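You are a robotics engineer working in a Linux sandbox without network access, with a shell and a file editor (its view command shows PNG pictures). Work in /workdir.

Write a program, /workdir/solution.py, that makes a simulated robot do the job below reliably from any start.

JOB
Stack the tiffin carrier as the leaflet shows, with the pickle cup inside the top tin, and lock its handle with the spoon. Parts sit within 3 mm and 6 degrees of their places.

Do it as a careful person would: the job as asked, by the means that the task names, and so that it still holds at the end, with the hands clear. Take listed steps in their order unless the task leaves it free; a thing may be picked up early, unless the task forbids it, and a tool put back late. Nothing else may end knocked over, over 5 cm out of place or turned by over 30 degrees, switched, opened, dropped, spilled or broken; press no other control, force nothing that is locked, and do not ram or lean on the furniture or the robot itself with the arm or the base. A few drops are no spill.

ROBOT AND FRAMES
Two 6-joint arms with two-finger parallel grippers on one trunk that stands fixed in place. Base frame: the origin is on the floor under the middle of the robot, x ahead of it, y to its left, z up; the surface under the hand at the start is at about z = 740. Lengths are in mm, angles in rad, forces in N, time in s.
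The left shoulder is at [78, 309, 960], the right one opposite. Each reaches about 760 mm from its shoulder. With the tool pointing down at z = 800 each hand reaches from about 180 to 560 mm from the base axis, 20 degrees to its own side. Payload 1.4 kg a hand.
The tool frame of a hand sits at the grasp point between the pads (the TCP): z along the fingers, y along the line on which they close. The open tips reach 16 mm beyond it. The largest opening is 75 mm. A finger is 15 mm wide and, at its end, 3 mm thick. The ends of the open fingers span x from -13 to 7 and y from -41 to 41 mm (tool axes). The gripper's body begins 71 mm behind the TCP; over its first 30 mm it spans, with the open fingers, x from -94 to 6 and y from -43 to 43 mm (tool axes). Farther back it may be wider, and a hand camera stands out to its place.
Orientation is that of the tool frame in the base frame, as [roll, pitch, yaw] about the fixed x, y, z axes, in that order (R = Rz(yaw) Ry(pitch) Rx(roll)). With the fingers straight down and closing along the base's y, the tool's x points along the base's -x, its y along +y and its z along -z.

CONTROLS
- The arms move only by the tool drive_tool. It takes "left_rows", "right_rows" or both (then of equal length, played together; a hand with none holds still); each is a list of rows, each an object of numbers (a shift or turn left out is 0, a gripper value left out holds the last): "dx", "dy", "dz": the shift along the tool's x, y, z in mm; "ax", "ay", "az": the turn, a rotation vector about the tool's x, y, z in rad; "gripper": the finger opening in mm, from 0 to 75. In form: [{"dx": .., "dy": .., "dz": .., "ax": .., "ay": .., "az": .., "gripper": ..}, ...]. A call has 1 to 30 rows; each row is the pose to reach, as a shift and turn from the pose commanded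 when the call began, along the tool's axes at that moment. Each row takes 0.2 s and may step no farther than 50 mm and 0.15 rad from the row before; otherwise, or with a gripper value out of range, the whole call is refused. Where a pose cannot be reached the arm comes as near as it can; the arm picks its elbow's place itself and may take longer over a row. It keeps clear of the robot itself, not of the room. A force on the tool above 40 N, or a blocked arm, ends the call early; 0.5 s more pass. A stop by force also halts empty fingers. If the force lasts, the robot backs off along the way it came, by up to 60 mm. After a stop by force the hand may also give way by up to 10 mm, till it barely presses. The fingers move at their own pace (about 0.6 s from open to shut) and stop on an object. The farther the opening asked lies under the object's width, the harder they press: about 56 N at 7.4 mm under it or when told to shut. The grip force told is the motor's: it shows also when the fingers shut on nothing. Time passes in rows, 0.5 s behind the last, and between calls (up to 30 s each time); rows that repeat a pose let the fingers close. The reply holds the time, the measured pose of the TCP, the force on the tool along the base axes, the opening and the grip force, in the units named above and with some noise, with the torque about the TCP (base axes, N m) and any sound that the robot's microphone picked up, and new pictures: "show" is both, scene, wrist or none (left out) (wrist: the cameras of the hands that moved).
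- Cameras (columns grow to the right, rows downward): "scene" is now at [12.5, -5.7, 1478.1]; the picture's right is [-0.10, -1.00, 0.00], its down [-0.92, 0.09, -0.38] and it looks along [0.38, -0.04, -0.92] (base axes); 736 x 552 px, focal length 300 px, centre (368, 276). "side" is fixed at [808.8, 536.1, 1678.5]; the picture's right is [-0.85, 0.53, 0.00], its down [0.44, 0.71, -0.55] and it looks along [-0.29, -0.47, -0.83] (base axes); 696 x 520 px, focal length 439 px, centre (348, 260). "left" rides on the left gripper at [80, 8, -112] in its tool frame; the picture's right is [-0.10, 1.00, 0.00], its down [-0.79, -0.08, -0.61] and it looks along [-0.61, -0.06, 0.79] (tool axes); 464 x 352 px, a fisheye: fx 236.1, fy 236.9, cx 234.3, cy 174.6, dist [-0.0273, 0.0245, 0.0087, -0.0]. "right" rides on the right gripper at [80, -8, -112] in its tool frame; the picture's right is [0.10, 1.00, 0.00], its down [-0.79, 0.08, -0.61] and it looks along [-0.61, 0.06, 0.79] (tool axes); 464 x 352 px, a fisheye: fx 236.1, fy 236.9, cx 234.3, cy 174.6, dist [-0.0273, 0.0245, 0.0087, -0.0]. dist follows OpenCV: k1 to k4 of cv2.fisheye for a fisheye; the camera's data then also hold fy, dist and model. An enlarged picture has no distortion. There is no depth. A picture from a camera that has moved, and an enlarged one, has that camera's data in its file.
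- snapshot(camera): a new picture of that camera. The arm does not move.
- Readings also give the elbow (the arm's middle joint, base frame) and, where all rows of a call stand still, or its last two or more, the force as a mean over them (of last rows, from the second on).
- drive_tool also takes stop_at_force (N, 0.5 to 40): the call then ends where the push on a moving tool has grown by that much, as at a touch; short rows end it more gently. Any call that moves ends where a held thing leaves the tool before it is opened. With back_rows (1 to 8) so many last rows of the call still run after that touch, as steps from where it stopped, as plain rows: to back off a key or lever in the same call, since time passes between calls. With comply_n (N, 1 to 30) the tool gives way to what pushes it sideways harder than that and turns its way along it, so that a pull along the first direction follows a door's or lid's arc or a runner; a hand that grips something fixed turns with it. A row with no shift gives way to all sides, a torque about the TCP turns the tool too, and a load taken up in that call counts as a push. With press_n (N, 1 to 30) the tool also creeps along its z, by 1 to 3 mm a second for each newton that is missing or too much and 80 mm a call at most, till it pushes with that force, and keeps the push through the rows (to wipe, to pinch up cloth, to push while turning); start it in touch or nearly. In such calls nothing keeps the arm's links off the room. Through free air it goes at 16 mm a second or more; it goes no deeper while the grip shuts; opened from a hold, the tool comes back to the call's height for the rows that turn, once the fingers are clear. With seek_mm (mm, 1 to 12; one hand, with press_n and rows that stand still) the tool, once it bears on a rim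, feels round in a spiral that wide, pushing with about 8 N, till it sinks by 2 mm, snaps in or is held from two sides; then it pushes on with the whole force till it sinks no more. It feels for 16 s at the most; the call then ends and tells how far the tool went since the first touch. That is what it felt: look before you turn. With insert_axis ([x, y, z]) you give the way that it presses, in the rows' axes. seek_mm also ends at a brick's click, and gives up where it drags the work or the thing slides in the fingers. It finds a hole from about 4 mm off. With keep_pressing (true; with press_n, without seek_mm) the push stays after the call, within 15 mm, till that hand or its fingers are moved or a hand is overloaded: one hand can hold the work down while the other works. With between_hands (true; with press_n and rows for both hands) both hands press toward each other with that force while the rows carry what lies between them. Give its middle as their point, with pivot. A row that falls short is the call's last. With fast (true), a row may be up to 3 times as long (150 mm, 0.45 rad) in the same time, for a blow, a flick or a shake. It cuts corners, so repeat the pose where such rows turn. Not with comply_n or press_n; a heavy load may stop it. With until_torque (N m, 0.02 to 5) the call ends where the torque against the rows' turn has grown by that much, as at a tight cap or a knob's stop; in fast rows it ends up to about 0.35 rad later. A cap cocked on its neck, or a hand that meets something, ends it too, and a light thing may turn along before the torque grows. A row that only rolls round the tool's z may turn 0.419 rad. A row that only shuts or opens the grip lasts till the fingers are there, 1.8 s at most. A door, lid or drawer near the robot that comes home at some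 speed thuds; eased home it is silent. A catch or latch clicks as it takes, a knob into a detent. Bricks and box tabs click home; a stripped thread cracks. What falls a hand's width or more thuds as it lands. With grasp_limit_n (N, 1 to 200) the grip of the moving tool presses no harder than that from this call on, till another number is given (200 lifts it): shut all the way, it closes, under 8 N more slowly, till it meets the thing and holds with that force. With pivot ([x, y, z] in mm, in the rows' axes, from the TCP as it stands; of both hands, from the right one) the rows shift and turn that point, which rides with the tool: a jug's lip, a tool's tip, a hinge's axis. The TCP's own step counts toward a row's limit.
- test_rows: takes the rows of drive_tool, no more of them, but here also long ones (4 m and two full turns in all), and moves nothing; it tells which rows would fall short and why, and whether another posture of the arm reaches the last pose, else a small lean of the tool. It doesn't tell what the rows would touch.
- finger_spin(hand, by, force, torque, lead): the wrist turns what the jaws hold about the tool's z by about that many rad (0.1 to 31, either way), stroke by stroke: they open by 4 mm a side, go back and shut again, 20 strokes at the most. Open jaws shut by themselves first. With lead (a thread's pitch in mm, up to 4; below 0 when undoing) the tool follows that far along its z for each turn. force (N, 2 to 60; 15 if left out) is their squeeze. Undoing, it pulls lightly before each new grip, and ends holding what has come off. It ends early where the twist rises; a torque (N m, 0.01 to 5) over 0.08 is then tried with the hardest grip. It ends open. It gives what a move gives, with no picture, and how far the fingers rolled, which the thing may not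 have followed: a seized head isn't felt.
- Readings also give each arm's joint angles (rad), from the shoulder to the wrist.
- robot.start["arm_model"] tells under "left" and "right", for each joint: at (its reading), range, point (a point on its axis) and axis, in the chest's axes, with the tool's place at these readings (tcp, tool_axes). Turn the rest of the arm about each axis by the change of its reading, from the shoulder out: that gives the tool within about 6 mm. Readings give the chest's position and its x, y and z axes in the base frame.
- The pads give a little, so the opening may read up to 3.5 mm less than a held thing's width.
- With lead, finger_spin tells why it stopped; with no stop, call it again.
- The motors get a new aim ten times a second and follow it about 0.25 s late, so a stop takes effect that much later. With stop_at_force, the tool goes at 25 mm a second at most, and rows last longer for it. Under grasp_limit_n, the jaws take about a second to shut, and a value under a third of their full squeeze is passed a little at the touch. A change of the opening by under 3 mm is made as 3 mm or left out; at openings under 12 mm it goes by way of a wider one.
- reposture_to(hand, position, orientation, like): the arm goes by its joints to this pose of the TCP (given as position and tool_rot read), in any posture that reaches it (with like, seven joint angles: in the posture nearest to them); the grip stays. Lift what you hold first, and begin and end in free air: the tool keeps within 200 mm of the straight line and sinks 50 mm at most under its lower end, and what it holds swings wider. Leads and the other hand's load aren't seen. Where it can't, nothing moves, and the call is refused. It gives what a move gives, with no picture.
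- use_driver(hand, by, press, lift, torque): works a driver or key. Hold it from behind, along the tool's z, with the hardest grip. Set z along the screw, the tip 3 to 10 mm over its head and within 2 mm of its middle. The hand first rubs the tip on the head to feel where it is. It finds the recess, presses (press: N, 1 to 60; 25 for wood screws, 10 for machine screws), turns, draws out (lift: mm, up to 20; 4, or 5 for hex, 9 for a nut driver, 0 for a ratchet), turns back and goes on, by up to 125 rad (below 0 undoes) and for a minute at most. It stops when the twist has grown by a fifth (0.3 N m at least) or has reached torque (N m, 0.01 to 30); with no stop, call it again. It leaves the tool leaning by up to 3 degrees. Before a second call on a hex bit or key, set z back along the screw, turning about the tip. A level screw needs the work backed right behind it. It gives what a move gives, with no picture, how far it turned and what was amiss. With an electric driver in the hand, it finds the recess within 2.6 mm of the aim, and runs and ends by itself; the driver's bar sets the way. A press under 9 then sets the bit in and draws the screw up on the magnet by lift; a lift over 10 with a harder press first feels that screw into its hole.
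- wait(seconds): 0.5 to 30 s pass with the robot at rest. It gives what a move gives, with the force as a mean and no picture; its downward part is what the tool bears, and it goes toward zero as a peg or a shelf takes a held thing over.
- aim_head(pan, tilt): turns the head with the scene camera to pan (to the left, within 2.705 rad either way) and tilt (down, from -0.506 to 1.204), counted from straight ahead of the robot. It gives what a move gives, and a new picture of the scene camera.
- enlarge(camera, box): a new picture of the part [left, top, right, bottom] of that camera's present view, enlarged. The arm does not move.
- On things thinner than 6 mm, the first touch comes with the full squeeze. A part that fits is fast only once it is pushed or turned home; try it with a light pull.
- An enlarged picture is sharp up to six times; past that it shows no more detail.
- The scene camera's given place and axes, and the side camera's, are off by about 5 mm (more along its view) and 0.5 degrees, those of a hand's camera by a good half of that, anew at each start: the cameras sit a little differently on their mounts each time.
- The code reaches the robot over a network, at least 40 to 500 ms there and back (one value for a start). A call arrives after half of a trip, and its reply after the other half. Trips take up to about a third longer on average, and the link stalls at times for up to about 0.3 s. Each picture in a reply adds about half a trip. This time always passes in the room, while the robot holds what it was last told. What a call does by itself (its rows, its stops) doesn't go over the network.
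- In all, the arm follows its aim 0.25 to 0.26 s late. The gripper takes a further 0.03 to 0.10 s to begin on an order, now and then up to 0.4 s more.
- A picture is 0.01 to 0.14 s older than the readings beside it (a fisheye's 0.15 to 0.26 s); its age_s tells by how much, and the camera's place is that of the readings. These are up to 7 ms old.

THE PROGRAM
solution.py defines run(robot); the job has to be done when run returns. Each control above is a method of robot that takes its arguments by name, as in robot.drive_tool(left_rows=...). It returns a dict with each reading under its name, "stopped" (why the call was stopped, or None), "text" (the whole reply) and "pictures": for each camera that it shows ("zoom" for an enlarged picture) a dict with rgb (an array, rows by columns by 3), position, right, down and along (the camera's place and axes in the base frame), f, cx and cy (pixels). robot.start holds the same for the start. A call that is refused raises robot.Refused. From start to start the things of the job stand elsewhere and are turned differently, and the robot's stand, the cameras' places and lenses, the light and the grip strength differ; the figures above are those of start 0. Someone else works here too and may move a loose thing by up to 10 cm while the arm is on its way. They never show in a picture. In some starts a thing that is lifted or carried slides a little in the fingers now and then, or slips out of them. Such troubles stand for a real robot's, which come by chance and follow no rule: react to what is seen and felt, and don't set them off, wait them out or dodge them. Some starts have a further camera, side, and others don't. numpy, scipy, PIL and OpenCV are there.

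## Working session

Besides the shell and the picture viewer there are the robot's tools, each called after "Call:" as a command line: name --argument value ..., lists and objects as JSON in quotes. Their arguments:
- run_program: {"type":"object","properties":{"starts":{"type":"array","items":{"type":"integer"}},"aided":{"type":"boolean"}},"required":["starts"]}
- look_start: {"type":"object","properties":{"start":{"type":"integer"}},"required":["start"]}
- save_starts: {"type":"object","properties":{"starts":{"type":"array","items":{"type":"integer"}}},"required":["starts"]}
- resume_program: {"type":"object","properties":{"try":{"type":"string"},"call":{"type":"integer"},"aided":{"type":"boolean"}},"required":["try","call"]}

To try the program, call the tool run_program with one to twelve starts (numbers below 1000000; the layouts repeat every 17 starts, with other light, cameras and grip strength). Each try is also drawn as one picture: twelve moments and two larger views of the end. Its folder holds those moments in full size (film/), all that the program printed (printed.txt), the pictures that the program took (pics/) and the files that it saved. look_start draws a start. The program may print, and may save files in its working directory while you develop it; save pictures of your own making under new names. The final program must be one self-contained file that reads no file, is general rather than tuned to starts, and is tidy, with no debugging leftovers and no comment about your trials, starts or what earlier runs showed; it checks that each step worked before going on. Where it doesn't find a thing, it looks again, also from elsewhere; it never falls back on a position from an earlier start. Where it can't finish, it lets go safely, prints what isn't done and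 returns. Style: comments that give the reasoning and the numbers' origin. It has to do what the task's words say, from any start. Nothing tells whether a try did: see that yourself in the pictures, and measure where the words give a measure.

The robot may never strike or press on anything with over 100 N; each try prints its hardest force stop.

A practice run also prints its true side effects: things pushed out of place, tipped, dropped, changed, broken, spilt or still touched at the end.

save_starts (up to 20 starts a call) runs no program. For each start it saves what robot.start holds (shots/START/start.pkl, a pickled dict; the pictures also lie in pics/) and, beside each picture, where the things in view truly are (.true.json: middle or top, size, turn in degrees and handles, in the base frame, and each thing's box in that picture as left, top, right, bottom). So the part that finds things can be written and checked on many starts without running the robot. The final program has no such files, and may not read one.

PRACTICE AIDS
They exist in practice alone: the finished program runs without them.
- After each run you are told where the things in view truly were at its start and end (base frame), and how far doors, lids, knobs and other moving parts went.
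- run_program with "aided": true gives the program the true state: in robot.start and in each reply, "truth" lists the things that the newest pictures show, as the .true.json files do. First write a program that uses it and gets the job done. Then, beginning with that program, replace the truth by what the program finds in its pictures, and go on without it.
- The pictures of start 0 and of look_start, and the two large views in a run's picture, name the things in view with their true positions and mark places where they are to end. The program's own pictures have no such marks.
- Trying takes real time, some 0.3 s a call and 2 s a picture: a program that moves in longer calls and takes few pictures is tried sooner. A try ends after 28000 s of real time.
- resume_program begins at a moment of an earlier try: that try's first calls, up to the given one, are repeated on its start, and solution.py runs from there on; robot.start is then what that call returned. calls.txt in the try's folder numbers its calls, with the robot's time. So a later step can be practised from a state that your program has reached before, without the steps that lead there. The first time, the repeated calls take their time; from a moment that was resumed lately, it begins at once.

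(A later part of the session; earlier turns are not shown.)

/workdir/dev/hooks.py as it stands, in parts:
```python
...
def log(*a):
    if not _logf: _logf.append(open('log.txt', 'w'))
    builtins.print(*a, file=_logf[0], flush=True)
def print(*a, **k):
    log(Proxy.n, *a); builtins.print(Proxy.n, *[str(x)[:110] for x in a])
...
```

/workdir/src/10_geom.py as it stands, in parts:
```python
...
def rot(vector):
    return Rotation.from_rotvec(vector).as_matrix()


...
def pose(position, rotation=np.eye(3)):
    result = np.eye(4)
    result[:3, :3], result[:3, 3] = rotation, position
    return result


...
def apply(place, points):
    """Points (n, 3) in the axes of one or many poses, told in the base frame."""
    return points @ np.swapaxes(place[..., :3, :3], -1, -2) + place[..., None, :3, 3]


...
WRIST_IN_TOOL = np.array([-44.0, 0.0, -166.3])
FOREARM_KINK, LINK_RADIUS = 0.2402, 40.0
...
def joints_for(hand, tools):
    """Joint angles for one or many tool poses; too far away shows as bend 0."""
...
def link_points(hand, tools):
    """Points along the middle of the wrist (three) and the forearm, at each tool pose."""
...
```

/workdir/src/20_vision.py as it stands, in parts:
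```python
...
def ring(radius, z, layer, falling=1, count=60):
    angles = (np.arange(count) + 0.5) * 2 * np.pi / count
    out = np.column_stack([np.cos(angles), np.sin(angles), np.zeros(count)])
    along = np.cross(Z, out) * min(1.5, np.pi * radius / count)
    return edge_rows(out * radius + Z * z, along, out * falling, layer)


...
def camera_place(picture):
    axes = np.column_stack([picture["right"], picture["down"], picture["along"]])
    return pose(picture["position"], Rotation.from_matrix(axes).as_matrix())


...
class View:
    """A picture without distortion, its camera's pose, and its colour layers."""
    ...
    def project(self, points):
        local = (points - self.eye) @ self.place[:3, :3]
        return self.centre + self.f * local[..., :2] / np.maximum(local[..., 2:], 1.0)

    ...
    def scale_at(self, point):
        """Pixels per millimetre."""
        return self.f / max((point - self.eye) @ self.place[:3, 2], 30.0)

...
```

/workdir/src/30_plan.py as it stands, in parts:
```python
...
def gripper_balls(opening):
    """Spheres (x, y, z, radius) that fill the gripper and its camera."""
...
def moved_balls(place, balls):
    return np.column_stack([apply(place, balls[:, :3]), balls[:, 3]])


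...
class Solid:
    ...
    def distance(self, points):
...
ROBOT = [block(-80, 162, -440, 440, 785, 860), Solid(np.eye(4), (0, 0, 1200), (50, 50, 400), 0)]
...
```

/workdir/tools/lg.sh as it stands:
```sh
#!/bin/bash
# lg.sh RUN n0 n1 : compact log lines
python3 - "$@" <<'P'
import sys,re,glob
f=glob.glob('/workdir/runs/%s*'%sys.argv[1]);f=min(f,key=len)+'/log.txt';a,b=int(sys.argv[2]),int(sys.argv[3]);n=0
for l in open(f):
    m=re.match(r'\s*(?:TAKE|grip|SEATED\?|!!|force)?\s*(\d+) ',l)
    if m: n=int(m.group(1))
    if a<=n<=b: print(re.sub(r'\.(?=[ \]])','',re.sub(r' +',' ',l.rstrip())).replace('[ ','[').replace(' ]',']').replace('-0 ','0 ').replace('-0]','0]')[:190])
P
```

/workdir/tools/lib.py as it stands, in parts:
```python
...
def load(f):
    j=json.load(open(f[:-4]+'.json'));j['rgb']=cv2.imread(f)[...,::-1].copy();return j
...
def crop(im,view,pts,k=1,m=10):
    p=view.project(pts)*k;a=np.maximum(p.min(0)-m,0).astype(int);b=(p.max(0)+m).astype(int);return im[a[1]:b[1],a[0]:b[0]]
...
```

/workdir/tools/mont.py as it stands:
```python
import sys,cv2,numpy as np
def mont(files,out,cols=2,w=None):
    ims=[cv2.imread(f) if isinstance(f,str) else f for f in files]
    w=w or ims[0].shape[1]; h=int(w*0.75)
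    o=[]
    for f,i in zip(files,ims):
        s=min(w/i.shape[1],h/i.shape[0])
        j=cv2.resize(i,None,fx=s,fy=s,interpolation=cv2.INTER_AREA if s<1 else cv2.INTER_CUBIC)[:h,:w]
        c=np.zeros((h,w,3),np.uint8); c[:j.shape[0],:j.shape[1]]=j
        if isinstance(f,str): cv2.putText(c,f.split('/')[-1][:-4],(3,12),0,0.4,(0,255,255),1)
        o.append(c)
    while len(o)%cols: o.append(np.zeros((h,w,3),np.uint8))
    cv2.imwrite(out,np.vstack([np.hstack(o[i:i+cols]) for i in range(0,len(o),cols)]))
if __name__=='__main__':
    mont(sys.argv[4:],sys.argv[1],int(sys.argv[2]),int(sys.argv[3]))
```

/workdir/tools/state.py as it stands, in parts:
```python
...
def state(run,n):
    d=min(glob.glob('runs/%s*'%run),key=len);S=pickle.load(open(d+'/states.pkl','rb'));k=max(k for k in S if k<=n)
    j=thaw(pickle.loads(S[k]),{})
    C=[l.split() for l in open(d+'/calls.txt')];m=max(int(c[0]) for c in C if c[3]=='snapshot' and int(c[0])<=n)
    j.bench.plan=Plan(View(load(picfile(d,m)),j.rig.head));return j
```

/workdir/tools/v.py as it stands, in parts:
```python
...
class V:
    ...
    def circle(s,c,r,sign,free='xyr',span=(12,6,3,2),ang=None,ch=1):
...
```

```bash
cd /workdir && grep -H '!!' runs/039*/log.txt runs/036*/log.txt | cut -c1-200 | grep -v "out of reach" | head -30; sed -n '484,490p' runs/039_start49/calls.txt | cut -c1-400; cat src/30_plan.py | sed -n 1,215p
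```

```text
runs/039_start49/log.txt:   !! 486 None ['the right forearm leant on something, up to 6 N']
484 927.9 s enlarge
485 928.7 s test_rows
486 931.3 s drive_tool
487 933.8 s drive_tool
488 934.1 s enlarge
489 936.1 s drive_tool
490 936.4 s enlarge

# ---------------------------------------------------------------- planning
# The gripper's shape, in tool axes, is from the task's figures and from side views: a
# finger is a triangle with a 12 mm tip at z = 16, upright on its +x side and slanting on
# the other, and it thickens from 3 mm at the tip to 26 mm at its root.


def finger_section(z):
    """A finger's least x and its thickness at this z."""
    return (np.interp(z, (-64, -50, -31, 16), (-94, -90, -50, -7)),
            np.interp(z, (-55, -12, 16), (26, 8, 3)))


def corners(middle, half):
    return np.add(middle, np.multiply(half, list(itertools.product((-1, 1), repeat=3))))


def drum(radius, low, high, middle=(0, 0, 0)):
    return np.vstack([ring(radius, z, 0, count=20)[:, :3] for z in (low, high)]) + middle


def gripper_balls(opening):
    """Spheres (x, y, z, radius) that fill the gripper and its camera."""
    balls = []
    for z in (13, 6, -2, -11, -21, -32, -44, -56):
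        back, thickness = finger_section(z)
        radius = max(thickness / 2, 3)
        for x in np.linspace(back + radius, 5 - radius, int((5 - back) / (1.2 * radius + 5)) + 1):
            balls += [(x, s * (opening + thickness) / 2, z, radius) for s in (-1, 1)]
    balls += [(x, y, -79, 14) for x in np.linspace(-83, -5, 6) for y in (-30, -10, 10, 30)]
    balls += [(-44, 0, z, 32) for z in (-110, -135, -166)]
    balls += [(x, 0, -124, 11) for x in range(-5, 75, 14)] + [(89, 0, -124, 25)]
    return np.array(balls, float)


def gripper_bodies(opening, fingers_only=False):
    """Convex bodies, 2 mm oversize, that cover the gripper in a picture."""
    bodies = []
    for s, levels in itertools.product((-1, 1), ((18, -12), (-12, -31), (-31, -50, -66))):
        bodies.append(np.array([(x, s * y, z) for z in levels
                                for x in (finger_section(z)[0] - 2, 7)
                                for y in (opening / 2 - 1, opening / 2 + 2 + finger_section(z)[1])]))
    bodies.append(corners((-44, 0, -79), (52, 46, 15)))
    if not fingers_only:
        bodies += [drum(33, -200, -90, (-44, 0, 0)), corners((30, 0, -124), (50, 13, 8)),
                   corners((89, 0, -124), (20, 24, 20))]
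    return bodies


def link_bodies(hand, tool):
    """Convex bodies that cover the wrist and the forearm in a picture."""
    ball = LINK_RADIUS * unit(np.array(list(itertools.product((-1, 0, 1), repeat=3))))
    wrist, _, end, *_, elbow = link_points(hand, tool[None])[0]
    return [np.vstack([ball + end, ball + other]) for other in (wrist, elbow)]


def part_body(kind):
    """Points whose hull holds the part."""
    if kind == "handle":
        return np.vstack([corners((0, 0, 2.5), (71, 14, 2.5)), corners((0, 0, 23), (9, 32, 23))])
    if kind == "spoon":
        return np.vstack([corners((0, 0, 0), (100, 2.5, 2.5)), corners((BOWL, 0, -2), (15, 14, 3))])
    body = drum(RADIUS[kind], 0, HEIGHT[kind])
    if kind == "tin":
        return np.vstack([body, corners((0, 0, 36), (64, 11, 7))])
    if kind == "frame":
        return np.vstack([body, corners((0, 0, POST_TOP), (60, 7, 0))])
    return body


def part_balls(kind):
    if kind == "spoon":
        return np.array([(x, 0, 0, 12 if x > 60 else 4) for x in np.linspace(-96, 88, 12)])
    if kind == "handle":
        return np.array([(x, y, 5, 6) for x in np.linspace(-66, 66, 9) for y in (-9, 9)]
                        + [(0, y, z, 10) for y in (-24, 24) for z in (10, 36)])
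    points = [drum(RADIUS[kind] - 6, 7, max(HEIGHT[kind] - 7, 7)), [(0, 0, 7)]]
    if kind == "tin":
        points.append(corners((0, 0, 36), (58, 5, 0))[::2])
    if kind == "frame":
        points.append([(x, 0, z) for x in (-POST_X, POST_X) for z in range(30, 180, 20)])
    return np.pad(np.vstack(points), ((0, 0), (0, 1)), constant_values=7.0)


def moved_balls(place, balls):
    return np.column_stack([apply(place, balls[:, :3]), balls[:, 3]])


def laden_balls(opening, kind, in_hand):
    return np.vstack([gripper_balls(opening), moved_balls(in_hand, part_balls(kind))])


class Solid:
    """An obstacle: a box, or with a bore an upright tube (bore 0: a cylinder)."""

    def __init__(self, place, middle, half, bore=None):
        self.place, self.half, self.bore = place @ pose(middle), np.array(half, float), bore

    def distance(self, points):
        local = np.abs((points - self.place[:3, 3]) @ self.place[:3, :3])
        if self.bore is None:
            beyond = local - self.half
        else:
            radius = np.hypot(local[..., 0], local[..., 1])
            wall = np.maximum(radius - self.half[0], self.bore - radius)
            beyond = np.stack([wall, local[..., 2] - self.half[2]], axis=-1)
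        return norm(np.maximum(beyond, 0)) + np.minimum(beyond.max(axis=-1), 0)


def block(x0, x1, y0, y1, z0, z1):
    low, high = np.array([x0, y0, z0]), np.array([x1, y1, z1])
    return Solid(np.eye(4), (low + high) / 2, (high - low) / 2)


def part_solids(kind, place):
    if kind == "handle":
        return [Solid(place, (0, 0, 2.5), (71, 14, 2.5)), Solid(place, (0, 0, 23), (9, 32, 23))]
    if kind == "spoon":
        return [Solid(place, (0, 0, -8), (100, 20, 14))]  # with the rest under it
    radius, half = RADIUS[kind], HEIGHT[kind] / 2
    solids = [Solid(place, Z * half, (radius, radius, half), 53 if kind == "tin" else 0)]
    for s in (-1, 1):
        if kind == "tin":
            solids.append(Solid(place, (59 * s, 0, 36), (5, 11, 7)))
        if kind == "frame":
            solids.append(Solid(place, (POST_X * s, 0, POST_TOP / 2), (1.5, 7, POST_TOP / 2)))
    return solids


# The robot's mounting plate, head column and arm feet, from the head camera's pictures. The
# plate has 12 mm added, by which the robot itself keeps off it.
ROBOT = [block(-80, 162, -440, 440, 785, 860), Solid(np.eye(4), (0, 0, 1200), (50, 50, 400), 0)]
ROBOT += [Solid(np.eye(4), foot, (50, 50, 120), 0) for foot in ARM_FOOT.values()]


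def least_gaps(points, radii, solids):
    """For each set of balls, the least gap to the obstacles, up to 60 mm."""
    gaps, middles = np.full(len(points), 60.0), points.mean(axis=1)
    extent = (norm(points - middles[:, None]) + radii).max()
    for solid in solids:
        near = solid.distance(middles) < extent + 60
        if near.any():
            gaps[near] = np.minimum(gaps[near], (solid.distance(points[near]) - radii).min(axis=1))
    return gaps


def clearance(hand, tools, balls, solids):
    """At each tool pose, the least gap that the arm and the balls on its tool leave."""
    points, radii = apply(tools, balls[:, :3]), balls[:, 3]
    # Fingertips and held parts may come right down to the table; larger balls may not.
    over_table = (points[..., 2] - radii - TABLE + np.where(radii < 13, 25, 0)).min(axis=1)
    return np.minimum.reduce([over_table, least_gaps(points, radii, solids),
                              least_gaps(link_points(hand, tools), LINK_RADIUS, solids)])


class Grasp:
    """A way to hold a part. Grasps of one family differ only by the part's symmetry."""

    def __init__(self, kind, family, point, depth, yaw, lean, cost, roll=0.0, span=None):
        """The fingers' lowest corner lies depth under the point, their overlap centred on it."""
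        self.family, self.cost = (family, lean), cost
        self.width, self.opening = span or SPANS[kind]
        axes = tool_axes(yaw, lean, roll)
        down, ahead = rot(Y * lean) @ Z, rot(Y * lean) @ X
        outline = np.array([(5, 0, -64), (5, 0, 16), (-7, 0, 16), (-50, 0, -31)], float)
        rise = (outline[1] - outline) @ down
        middle = (np.interp(depth, rise[1::-1], outline[1::-1] @ ahead)
                  + np.interp(depth, rise[1:], outline[1:] @ ahead)) / 2
        self.pad = middle * ahead + (outline[1] @ down - depth) * down
        self.tool = pose(point - axes @ self.pad, axes)  # in the part's axes
        # The way in has two stops: just over the part, and before that one drawn back along
        # the fingers, from where the hand's camera sees the part beyond the fingertips.
        top = POST_TOP if kind == "frame" else HEIGHT[kind]
        back = -Z / np.cos(lean)
        over = (back if kind == "frame" else -down) * (top - point[2] + depth + 8)
        self.way_in = np.array([pose(over + 32 * back), pose(over), np.eye(4)])


# The opening that the fingers read on each part, and the opening with which they come to it.
SPANS = {"tin": (3.2, 22), "frame": (2.7, 24), "lid": (18.4, 36), "cup": (44.5, 58),
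         "handle": (17.5, 38), "spoon": (4.5, 15)}


def grasps_of(kind):
    """Ways to hold a part, each with a cost; a strong lean is for reach only."""
    def leans(*degrees, best=15):
        return [(d * DEG, ((d - best) / 22) ** 2) for d in degrees]

    grasps, half_turns = [], (0, np.pi)
    if kind == "tin":  # by the wall, clear of the lugs
        for angle, flip, way, (lean, cost) in itertools.product(
                np.arange(50, 131, 10) * DEG, half_turns, (-1, 1), leans(0, 10, 20, 30, 40, 50)):
            grasps.append(Grasp(kind, (angle, way), rot(Z * (angle + flip)) @ (54, 0, 41), 15,
                                angle + flip + way * np.pi / 2, lean, cost))
    elif kind == "frame":  # by a post's faces or its edges, under the window
        for flip, (lean, cost) in itertools.product(half_turns, leans(0, 10, 20, 30, 40, 50)):
            post = rot(Z * flip) @ (POST_X, 0, 150)
            for yaw in (-90, 90):
                grasps.append(Grasp(kind, yaw, post, 16, flip + yaw * DEG, lean, cost))
            for yaw in (0, 180):
                grasps.append(Grasp(kind, yaw, post, 16, flip + yaw * DEG, lean, cost + 2,
                                    span=(13.5, 36)))
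    elif kind in ROUND:  # the lid by its knob, the cup across
        z, depth = (10.5, 5.5) if kind == "lid" else (19, 8)
        for yaw, (lean, cost) in itertools.product(
                np.arange(0, 360, 10) * DEG, leans(10, 20, 30, 38)):
            grasps.append(Grasp(kind, None, Z * z, depth, yaw, lean, cost))
    elif kind == "bowl":
        # The spoon by its bowl's rim, where it can pivot up and down. The fingers have to meet
        # it squarely: 20 degrees askew, it rolls out from between them.
        for roll, (lean, cost) in itertools.product((-5, 0, 5), leans(0, 10, 20, 30)):
            grasps.append(Grasp("spoon", roll, X * BOWL, 13, np.pi, lean,
                                cost + abs(roll) / 3, roll * DEG, span=(26.5, 42)))
    elif kind == "handle":  # by the top of the arch, across it or from end to end
        for flip, (lean, cost) in itertools.product(half_turns, leans(0, 10, 20, 30, 40, best=5)):
```

```bash
cd /workdir && sed -n 215,340p src/30_plan.py; grep -n "def link_points" -A14 src/10_geom.py; grep -n "LINK_RADIUS" src/10_geom.py; cat tools/state.py; tools/lg.sh 039_start49 486 560 | grep -v "watch *spoon\|in_posts\|stereo\|tip" | cut -c1-150 | head -30
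```

```text
        for flip, (lean, cost) in itertools.product(half_turns, leans(0, 10, 20, 30, 40, best=5)):
            grasps += [Grasp(kind, "across", Z * 41, 9, flip + np.pi / 2, lean, cost),
                       Grasp(kind, "along", Z * 39, 8, flip, lean, cost + 3, span=(63, 75))]
    else:
        # The spoon by its shank, as near the bowl as the rest's block at x = 31 allows; rolled
        # where the robot's plate is in the way. It may be let go 7.5 degrees off the flat on
        # which it lay, and still settles on that; so much a family spans. The wrist can't roll
        # at the stack as far as the last family does, which leaves the spoon on its next flat.
        families = [(roll, roll - 7.5) for roll in np.arange(-30, 8, 7.5)] + [(-15, -45, -52.5)]
        for rolls, (lean, cost) in itertools.product(families, leans(0, 10, 20, 30, best=22)):
            grasps += [Grasp(kind, rolls, X * 18, 4.5, np.pi, lean, cost + ((roll + 8) / 25) ** 2,
                             -roll * DEG) for roll in rolls]
    return grasps


GRASPS = {kind: grasps_of(kind) for kind in [*HEIGHT, "bowl"]}
LEAST_ROOM, LEAST_GAP = 0.14, 5.0  # rad to a joint's end, mm to an obstacle


def strain(hand, sweeps, balls, solids):
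    """Cost of each of many short moves (moves, poses, 4, 4); infinite where one can't be made.

    The tool is up to 6 degrees from where it reads, so joints need room left to correct that.
    """
    room = joint_room(hand, sweeps).min(axis=1)
    cost = np.full(len(sweeps), np.inf)
    able = room > LEAST_ROOM
    if able.any():
        gap = clearance(hand, sweeps[able].reshape(-1, 4, 4), balls, solids)
        gap = gap.reshape(able.sum(), -1).min(axis=1)
        bend = joints_for(hand, sweeps[able])[..., 2].min(axis=1)
        spare = (UPPER_ARM + FOREARM) * (1 - np.cos(bend / 2))  # reach left, in mm
        cost[able] = np.where((gap > LEAST_GAP) & (spare > 18),
                              3 * np.exp((LEAST_ROOM - room[able]) / 0.09)
                              + 4 * np.exp((LEAST_GAP - np.maximum(gap, 0)) / 6)
                              + 4 * np.exp((18 - spare) / 12), np.inf)
    return cost


def best_by_family(hand, kind, place, solids, entry=None, further_cost=lambda *_: 0):
    """For each family, (cost, grasp) of its best grasp on a part at this place.

    entry lists the shifts from the place through which the held part has to come to it.
    """
    best = {}
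    for opening in {grasp.opening for grasp in GRASPS[kind]}:
        grasps = [grasp for grasp in GRASPS[kind] if grasp.opening == opening]
        sweeps = place @ np.array([grasp.tool @ grasp.way_in for grasp in grasps])
        if entry is not None:
            ends = np.vstack([entry, 0 * Z])
            sweeps = np.stack([shifted(sweeps[:, -1], shift)
                               for shift in [*ends, *(ends[1:] + ends[:-1]) / 2]], axis=1)
        for grasp, cost in zip(grasps, strain(hand, sweeps, gripper_balls(opening), solids)):
            lowest = best.get(grasp.family, (np.inf,))[0]
            if cost < lowest and (cost := cost + further_cost(hand, grasp)) < lowest:
                best[grasp.family] = cost, grasp
    return best


def swung(hand, a, b, count):
    """Poses from a to b that swing round the arm's foot, which keeps them in its reach."""
    ends = []
    for tool in (a, b):
        wrist = apply(tool, WRIST_IN_TOOL[None])[0] - ARM_FOOT[hand]
        swing = np.arctan2(wrist[1], wrist[0])
        angles = Rotation.from_matrix(rot(-Z * swing) @ tool[:3, :3] @ FINGERS_DOWN).as_euler("ZXY")
        ends.append([swing, norm(wrist[:2]), wrist[2], *angles])
    swing, out, up, yaw, roll, pitch = np.linspace(*ends, count).T
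    axes = Rotation.from_euler("ZXY", np.c_[yaw + swing, roll, pitch]).as_matrix() @ FINGERS_DOWN
    tools = np.tile(np.eye(4), (count, 1, 1))
    tools[:, :3, :3] = axes
    tools[:, :3, 3] = (ARM_FOOT[hand] + np.c_[out * np.cos(swing), out * np.sin(swing), up]
                       - axes @ WRIST_IN_TOOL)
    return tools


def effort(tools):
    """Running length of a chain of poses, a radian counting as 300 mm."""
    turns = rotvec(tools[1:, :3, :3] @ np.swapaxes(tools[:-1, :3, :3], 1, 2))
    steps = np.maximum(norm(np.diff(tools[:, :3, 3], axis=0)), 300 * norm(turns))
    return np.r_[0, np.cumsum(steps)]


def paced(chain, stride):
    """Poses along a chain, stride mm apart at most, starting and ending gently."""
    along = effort(chain)
    count = int(np.ceil(along[-1] / stride))
    steps = np.ones(1) if count < 2 else np.r_[0.4, np.ones(count - 1), 0.55, 0.25]
    rows = []
    for length in np.cumsum(steps) / steps.sum() * along[-1]:
        index = np.interp(length, along, np.arange(len(chain)))
        low = min(int(index), len(chain) - 2)
        rows.append(between(chain[low], chain[low + 1], index - low))
    return rows


def route(hand, start, goal, balls, solids):
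    """A chain of poses from start to goal, raised and drawn in where it must be, or None."""
    def leg(a, b):
        return swung(hand, a, b, int(effort(swung(hand, a, b, 5))[-1] / 12) + 2)

    def detours(end):
        inward = unit((ARM_FOOT[hand] - end[:3, 3]) * [1, 1, 0])
        rises = {0} | {z - end[2, 3] for z in (860, 915, 950, 980, 1010) if z > end[2, 3]}
        sidesteps = [inward * back for back in (0, 60, 130, 220, -60)]
        sidesteps += [X * 80 + Y * 140 * np.sign(ARM_FOOT[hand][1])]  # round the back of a post
        ways = [leg(end, shifted(end, Z * up + step)) for up in sorted(rises) for step in sidesteps]
        gap = min(clearance(hand, end[None], balls, solids)[0], 20) - 4
        return [way for way in ways if joint_room(hand, way).min() > room
                and clearance(hand, way, balls, solids).min() > gap]

    room = min(joint_room(hand, np.array([start, goal])).min() - 0.02, 0.05)
    pairs = sorted(itertools.product(detours(start), detours(goal)),
                   key=lambda p: sum(norm(a[:3, 3] - b[:3, 3]) for a, b in (
                       (start, p[0][-1]), (p[0][-1], p[1][-1]), (p[1][-1], goal))))
    best, best_gap = None, 8.0
    for leaving, arriving in pairs:
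        middle = leg(leaving[-1], arriving[-1])
        if joint_room(hand, middle).min() > room:
            gap = clearance(hand, middle, balls, solids).min()
            if gap > best_gap:
                best, best_gap = np.concatenate([leaving, middle, arriving[::-1]]), gap + 1
            if gap > 26:  # covers the arm's sag and the cameras' error together
                break
    return best

152:def link_points(hand, tools):
153-    """Points along the middle of the wrist (three) and the forearm, at each tool pose."""
154-    swing, shoulder, bend, *_ = joints_for(hand, tools).T[..., None]
155-
156-    def along(angle):
157-        return np.sin(angle) * (np.cos(swing) * X + np.sin(swing) * Y) + np.cos(angle) * Z
158-
159-    end = (ARM_FOOT[hand] + SHOULDER_OUT * along(np.pi / 2) + UPPER_ARM * along(shoulder)
160-           + FOREARM * along(shoulder + bend))
161-    wrist = apply(tools, WRIST_IN_TOOL[None])[:, 0]
162-    middles = [wrist, (wrist + end) / 2]
163-    middles += [end - back * along(shoulder + bend + FOREARM_KINK) for back in range(0, 250, 48)]
164-    return np.stack(middles, axis=1)
165-
166-
109:FOREARM_KINK, LINK_RADIUS = 0.2402, 40.0
exec(open('/workdir/tools/lib.py').read())
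for f in sorted(glob.glob('src/[4-9]*.py')): exec(compile(open(f).read(),f,'exec'))
_h=open('dev/hooks.py').read();exec(_h[_h.index('def thaw'):_h.index('for _n in')])
def state(run,n):
    d=min(glob.glob('runs/%s*'%run),key=len);S=pickle.load(open(d+'/states.pkl','rb'));k=max(k for k in S if k<=n)
    j=thaw(pickle.loads(S[k]),{})
    C=[l.split() for l in open(d+'/calls.txt')];m=max(int(c[0]) for c in C if c[3]=='snapshot' and int(c[0])<=n)
    j.bench.plan=Plan(View(load(picfile(d,m)),j.rig.head));return j
 !! 486 None ['the right forearm leant on something, up to 6 N']
 488 sight_part spoon 0.73/0.69 [197.5 36.2 770.9] t17.0 y-109 d[-1.3 -6.3 9.9] r[1.2 -2.4 -0.5] F[0 -1 0] T 201 43 763 y-108 t15
 490 sight_part spoon 0.74/0.74 [201 41.7 763.4] t15.3 y-109 d[2.2 -0.8 2.4] r[0.4 -0.4 -0.9] F[2 3 -2] T 201 43 763 y-108 t15
 493 sight_part spoon 0.74/0.74 [199.8 42.2 761.5] t15.2 y-109 d[1 -0.3 0.5] r[0.2 -0.3 -0.3] F[1 0 -1] T 201 43 763 y-108 t15
 497 sight_part spoon 0.82/0.82 [200.8 42.1 765.5] t13.4 y-111 d[2 -0.4 4.5] r[3.9 0.8 -2.4] F[0 1 -1] T 201 43 763 y-108 t15
 502 sight_part spoon 0.84/0.84 [198.9 42.3 760.9] t15.3 y-108 d[0.1 -0.3 -0.1] r[-0.2 -0.3 0] F[0 -2 1] T 201 43 763 y-108 t15
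 grip 503 0 -> 3.6 shift [2 -14.8 -7.5] skew [-5.6 3.1 -1.5] sag [0 -4.4 -2.1 1.3 1.9 0.5] F [-0.9 -0.3 0.8]
 505 sight_load spoon 0.69/0.59 [174.1 14.8 808] t15.5 y-89 d[-24.7 -27.9 17.4] r[-4.4 0.4 18.9] F[-2 -2 -2] T 201 44 792 y-108 t16
 in hand off [0 0 -0.1] [0 0 0]
 508 sight_part handle 0.66/0.66 [390.1 -9.3 899.3] t2.9 y-93 d[7.6 -9.1 10.8] r[-1.4 -2.5 0] F[-3 1 -1] T 386 2 888 y-93 t0
 510 sight_part handle 0.66/0.66 [381.4 -0.5 889.4] t0.1 y-93 d[-1.1 -0.3 0.9] r[-0.1 0 0.1] F[3 0 3] T 386 2 888 y-93 t0
 511 sight_load spoon 0.91/0.43 [374.5 -214.9 905.3] t46.0 y-94 d[1.1 1.7 1.8] r[2.6 -1.2 -1.5] F[3 0 3] T 372 -218 901 y-94 t43
 in hand off [-2.2 -1.1 -1.1] [1.6 -2.7 1]
 514 sight_load spoon 0.91/0.43 [374.7 -183.8 902.3] t44.9 y-92 d[0.1 0.2 1.2] r[1.2 0 -0.1] F[-2 -2 -1] T 381 -189 894 y-92 t44
 in hand off [-2.8 -1.1 -2.2] [1.6 -3.9 1.1]
 516 watch frame 0.84/0.57 [382.6 0.6 740.4] t0.2 y-93 d[0 0 0] r[0 0 -0.1] F[-2 -2 -1] T 385 0 740 y87 t0
 522 watch frame 0.82/0.55 [382.7 0.6 740.4] t0.2 y-93 d[0 0 0] r[0 0 0] F[0 1 0] T 385 0 740 y87 t0
 527 watch frame 0.83/0.56 [382.7 0.6 740.4] t0.2 y-93 d[0 0 0] r[0 0 0] F[2 0 0] T 385 0 740 y87 t0
 533 watch frame 0.83/0.55 [382.7 0.6 740.4] t0.2 y-93 d[0 0 0] r[0 0 0] F[-2 -2 -1] T 385 0 740 y87 t0
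 539 watch frame 0.84/0.56 [382.7 0.6 740.4] t0.2 y-92 d[0 0 0] r[0 0 0] F[0 1 0] T 385 0 740 y87 t0
 542 watch frame 0.84/0.55 [382.7 0.6 740.4] t0.2 y-92 d[0 0 0] r[0 0 0] F[-4 -2 0] T 385 0 740 y87 t0
 545 watch frame 0.85/0.55 [382.7 0.6 740.4] t0.2 y-92 d[0 0 0] r[0 0 0] F[-2 -2 -1] T 385 0 740 y87 t0
 548 watch frame 0.83/0.49 [382.8 0.6 740.4] t0.2 y-92 d[0.1 0 0] r[0 0 0] F[-4 -3 0] T 385 0 740 y87 t0
 grip 550 15 -> 14.5 shift [-4.9 -9.9 -2.8] skew [-4.6 3.6 -1] sag [0.6 -1 -3.5 3.4 -1.9 -2.9] F [1.1 1.4 1.1]
 554 examine frame 0.84/0.56 [382.7 0.6 740.5] t0.2 y-92 d[-0.1 0 0] r[0 0 0] F[1 1 0] T 385 0 740 y87 t0
TAKE 555 t=1054 spoon right [381.3 -69.1 897.1] -> [382.3 -19.3 898] lean 10 cost 0.5 0
 grip 556 42 -> 41.5 shift [0 0 0] skew [0 0 0] sag [0.3 -0.5 -1.7 1.7 -0.9 -1.4] F [0.1 0.5 -1.2]
 558 sight_part spoon 0.75/0.58 [380.3 -62.9 912] t50.3 y-90 d[-1 6.2 14.9] r[0.6 -4.9 0.3] F[-1 0 2] T 384 -69 895 y-91 t47
```

```bash
cd /workdir && cat > tools/t_lean.py <<'E'
exec(open('/workdir/tools/state.py').read())
# least gap of the links to each robot solid / others, at every sighting
out=[]
for d in sorted(glob.glob('runs/'+sys.argv[1]+'*')):
    L=pickle.load(open(d+'/log.pkl','rb'))
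    for e in L:
        if e['who']=='seen':
            for nm in('reading','tool'):
                P=link_points(e['hand'],e[nm][None])[0];g=[s.distance(P)-LINK_RADIUS for s in ROBOT]
                e['g'+nm]=(min(x.min() for x in g),int(np.argmin([x.min() for x in g])),int(np.argmin(np.min(g,axis=0))))
            out.append((e['gtool'],e['greading'],d[5:],e['n'],P))
out.sort(key=lambda t:t[0]);seen={}
for a,b,d,n,P in out:
    k=(d,n//25);seen[k]=seen.get(k,0)+1
    if seen[k]<2 and len(seen)<14: print(d,n,'true %.1f solid %d pt %d'%a,'read %.1f'%b[0],P[a[2]])
for a,b,d,n,P in out:
    if d=='039_start49' and n in(484,488,502): print(n,a,P.round().tolist())
E
python3 tools/t_lean.py 039; sed -n 100,150p src/10_geom.py; ls runs/039_start49/film
```

```text
039_start46 468 true 29.5 solid 3 pt 3 read 40.3 [ 121.1 -225.1 1131.6]
039_start43 448 true 31.9 solid 3 pt 3 read 34.1 [ 148.  -238.2 1123.2]
039_start49 558 true 36.5 solid 3 pt 3 read 24.6 [ 155.6 -238.9 1122.7]
039_start35 544 true 39.6 solid 3 pt 4 read 31.2 [ 137.3 -247.5 1146.7]
039_start8 599 true 44.5 solid 3 pt 4 read 38.3 [ 129.2 -228.9 1148.7]
039_start43 188 true 46.3 solid 2 pt 4 read 48.9 [ 173.6  283.9 1137.1]
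039_start38 503 true 46.9 solid 3 pt 4 read 46.4 [ 128.7 -245.8 1158.4]
039_start43 452 true 50.0 solid 3 pt 4 read 50.6 [ 155.2 -237.3 1143.3]
039_start38 358 true 50.9 solid 3 pt 4 read 50.4 [ 193.2 -308.9 1116. ]
039_start35 555 true 52.2 solid 3 pt 4 read 47.0 [ 163.5 -232.6 1135.6]
039_start49 353 true 52.7 solid 0 pt 0 read 55.6 [225.4 196.  927.6]
039_start8 606 true 55.6 solid 3 pt 4 read 45.7 [ 152.3 -213.4 1137.3]
039_start46 477 true 56.5 solid 3 pt 4 read 69.6 [ 153.3 -211.7 1136.3]
502 (np.float64(86.89652962214687), 0, 0) [[274.0, -24.0, 919.0], [270.0, -30.0, 956.0], [265.0, -36.0, 992.0], [251.0, -53.0, 1034.0], [238.0, -71.0, 1077.0], [224.0, -89.0, 1119.0], [210.0, -107.0, 1161.0], [196.0, -125.0, 1204.0]]
488 (np.float64(103.79711939196662), 0, 0) [[291.0, -16.0, 923.0], [288.0, -20.0, 960.0], [285.0, -24.0, 996.0], [269.0, -44.0, 1037.0], [253.0, -63.0, 1078.0], [237.0, -83.0, 1119.0], [221.0, -103.0, 1160.0], [205.0, -122.0, 1200.0]]
484 (np.float64(133.36142412050268), 0, 0) [[295.0, -75.0, 971.0], [291.0, -79.0, 1008.0], [286.0, -83.0, 1044.0], [265.0, -103.0, 1083.0], [245.0, -123.0, 1121.0], [224.0, -143.0, 1160.0], [203.0, -163.0, 1198.0], [183.0, -182.0, 1237.0]]
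inv = np.linalg.inv

# -------------------------------------------------------------- kinematics
# Link lengths and ranges are those of robot.start["arm_model"]. The joints here are
# swing, shoulder, elbow bend, wrist pitch, wrist side and roll, alike for both arms.

ARM_FOOT = {"left": np.array([60.0, 300.0, 960.0]), "right": np.array([60.0, -300.0, 960.0])}
SHOULDER_OUT, UPPER_ARM, FOREARM, WRIST_DROP = 20.0, 264.0, 252.24, 74.0
WRIST_IN_TOOL = np.array([-44.0, 0.0, -166.3])
FOREARM_KINK, LINK_RADIUS = 0.2402, 40.0
JOINT_LOW = np.array([-2.58, -1.536, 0.2, -1.536, -1.536, -2.059])  # bend 0 is singular
JOINT_HIGH = np.array([2.58, 2.059, 2.81, 1.536, 1.536, 2.059])


def joints_for(hand, tools):
    """Joint angles for one or many tool poses; too far away shows as bend 0."""
    axes = tools[..., :3, :3]
    wrist = tools[..., :3, 3] + axes @ WRIST_IN_TOOL - ARM_FOOT[hand]
    swing = np.arctan2(wrist[..., 1], wrist[..., 0])
    c, s = np.cos(swing)[..., None], np.sin(swing)[..., None]
    upright = axes @ FINGERS_DOWN
    outward = c * upright[..., 0, :] + s * upright[..., 1, :]
    sideways = c * upright[..., 1, :] - s * upright[..., 0, :]
    pitch = np.arctan2(outward[..., 2], upright[..., 2, 2])
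    side = -np.arcsin(np.clip(sideways[..., 2], -1, 1))
    roll = np.arctan2(sideways[..., 0], sideways[..., 1])
    out = norm(wrist[..., :2]) + WRIST_DROP * np.sin(pitch) - SHOULDER_OUT
    up = wrist[..., 2] + WRIST_DROP * np.cos(pitch)
    cosine = (out**2 + up**2 - UPPER_ARM**2 - FOREARM**2) / (2 * UPPER_ARM * FOREARM)
    bend = np.arccos(np.clip(cosine, -1, 1))
    shoulder = np.arctan2(out, up) - np.arctan2(
        FOREARM * np.sin(bend), UPPER_ARM + FOREARM * np.cos(bend))
    wrist_pitch = pitch - shoulder - bend - FOREARM_KINK + np.pi
    return np.stack([swing, shoulder, bend, wrist_pitch, side, roll], axis=-1)


def tools_at(hand, joints):
    """Tool poses for rows of joint angles."""
    swing, shoulder, bend, wrist_pitch, side, roll = np.atleast_2d(joints).T
    pitch = wrist_pitch + shoulder + bend + FOREARM_KINK - np.pi
    out = (SHOULDER_OUT + UPPER_ARM * np.sin(shoulder) + FOREARM * np.sin(shoulder + bend)
           - WRIST_DROP * np.sin(pitch))
    up = (UPPER_ARM * np.cos(shoulder) + FOREARM * np.cos(shoulder + bend)
          - WRIST_DROP * np.cos(pitch))
    wrist = ARM_FOOT[hand] + np.column_stack([out * np.cos(swing), out * np.sin(swing), up])
    axes = (rot(np.outer(swing, Z)) @ rot(np.outer(pitch, Y)) @ rot(np.outer(side, X))
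            @ rot(np.outer(roll, Z)) @ FINGERS_DOWN)
    tools = np.tile(np.eye(4), (len(swing), 1, 1))
    tools[:, :3, :3], tools[:, :3, 3] = axes, wrist - axes @ WRIST_IN_TOOL
    return tools

00_0s.png
01_22s.png
02_88s.png
03_145s.png
04_230s.png
05_341s.png
06_500s.png
07_578s.png
08_682s.png
09_806s.png
10_1022s.png
11_1253s.png
```

```bash
cd /workdir && cat tools/t_links.py; cat > tools/t_wrist.py <<'E'
exec(open('/workdir/tools/lib.py').read())
ims=[]
for s in (0,3,5,7):
    st=pickle.load(open('shots/%d/start.pkl'%s,'rb'))
    for cam in ('scene','side'):
        if cam not in st['pictures']: continue
        p=st['pictures'][cam];v=View(p,camera_place(p))
        for h in ('right',) if cam=='scene' else ('left','right'):
            T=pose(st[h+'_position'],Rotation.from_euler('xyz',st[h+'_tool_rot']).as_matrix())
            P=link_points(h,T[None])[0];k=4
            im=cv2.resize(np.clip(v.rgb[...,::-1]*1.5,0,255).astype(np.uint8),None,fx=k,fy=k,interpolation=cv2.INTER_CUBIC)
            for q in P[:4]: cv2.circle(im,tuple((v.project(q)*k+k/2).astype(int).tolist()),int(40*v.scale_at(q)*k),(0,255,255),1)
            c=crop(im,v,np.vstack([P[:4],T[None,:3,3]]),k,int(90*v.scale_at(P[0])*k))
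            if min(c.shape[:2])>50: ims.append(c)
mont(ims[:6],'view/a.png',3,480)
E
python3 tools/t_wrist.py
```

```text
exec(open('/workdir/tools/lib.py').read())
ims=[]
for run,n in (('034_start0',75),('034_start9',457),('034_start4',512)):
    d,L=logs(run);e=[e for e in L if e['n']==n and 'fit' in e][0];s=[s for s in L if s['who']=='seen' and s['n']>=n and s['hand']=='right' or s['who']=='seen' and s['n']==n]
    v=logview(d,e);im=np.clip(v.rgb[...,::-1]*1.2,0,255).astype(np.uint8).copy()
    if s and s[0]['n']<=n+1:
      s=s[0]
      for b in link_balls(s['hand'],s['reading'][None])[0]: cv2.circle(im,v.project(b[:3]).astype(int),int(b[3]*v.scale_at(b[:3])),(0,255,0),1)
    ims.append(im)
S=pickle.load(open('shots/0/start.pkl','rb'))
for cam in('side','scene'):
    p=S['pictures'][cam];v=View(p,camera_place(p));im=cv2.resize(p['rgb'][...,::-1].copy(),None,fx=2,fy=2)
    for h in ARM_FOOT:
        T=pose(S[h+'_position'],Rotation.from_euler('xyz',S[h+'_tool_rot']).as_matrix())
        for b in link_balls(h,T[None])[0]: cv2.circle(im,(2*v.project(b[:3])).astype(int),int(2*b[3]*v.scale_at(b[:3])),(0,255,0),1)
    ims.append(im)
mont([ims[0],ims[2],ims[3],ims[4]],'view/a.png',2,760)
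```

View /workdir/view/a.png

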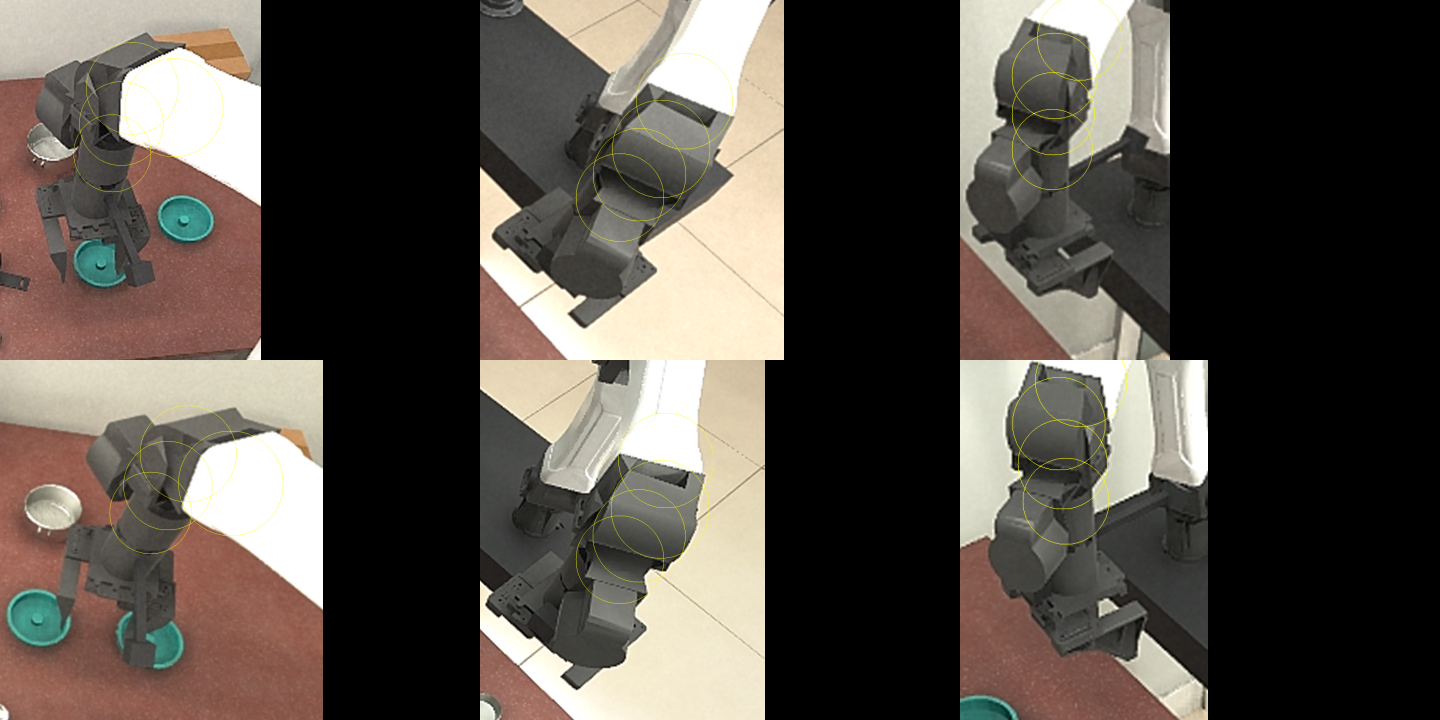

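```bash
cd /workdir && cat > tools/t_wrist.py <<'E'
exec(open('/workdir/tools/lib.py').read())
ims=[]
for s in (0,3,5,7):
    st=pickle.load(open('shots/%d/start.pkl'%s,'rb'))
    for cam in ('scene','side'):
        if cam not in st['pictures']: continue
        p=st['pictures'][cam];v=View(p,camera_place(p))
        for h in ('right',) if cam=='scene' else ('left','right'):
            T=pose(st[h+'_position'],Rotation.from_euler('xyz',st[h+'_tool_rot']).as_matrix())
            P=link_points(h,T[None])[0];k=4
            W=apply(T,WRIST_IN_TOOL[None])[0];q=joints_for(h,T);pitch=q[3]+q[1]+q[2]+FOREARM_KINK-np.pi
            o=rot(Z*q[0])@rot(Y*pitch)@X
            im=cv2.resize(np.clip(v.rgb[...,::-1]*1.5,0,255).astype(np.uint8),None,fx=k,fy=k,interpolation=cv2.INTER_CUBIC)
            def ball(q,r,c): cv2.circle(im,tuple((v.project(q)*k+k/2).astype(int).tolist()),int(r*v.scale_at(q)*k),c,1)
            A=pose(W,rot(Z*q[0])@rot(Y*(pitch+np.pi/2)))
            for z in (40,85):
                cv2.polylines(im,[(v.project(apply(A,ring(30,z,0)[:,:3]))*k+k/2).astype(np.int32)],True,(0,0,255),1)
            for b in moved_balls(T,gripper_balls(75)): ball(b[:3],b[3],(0,255,0))
            c=crop(im,v,np.vstack([P[:2],T[None,:3,3]]),k,int(100*v.scale_at(P[0])*k))
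            if min(c.shape[:2])>50: ims.append(c)
mont(ims[:6],'view/a.png',3,520)
E
python3 tools/t_wrist.py
```

```text
(no output)
```

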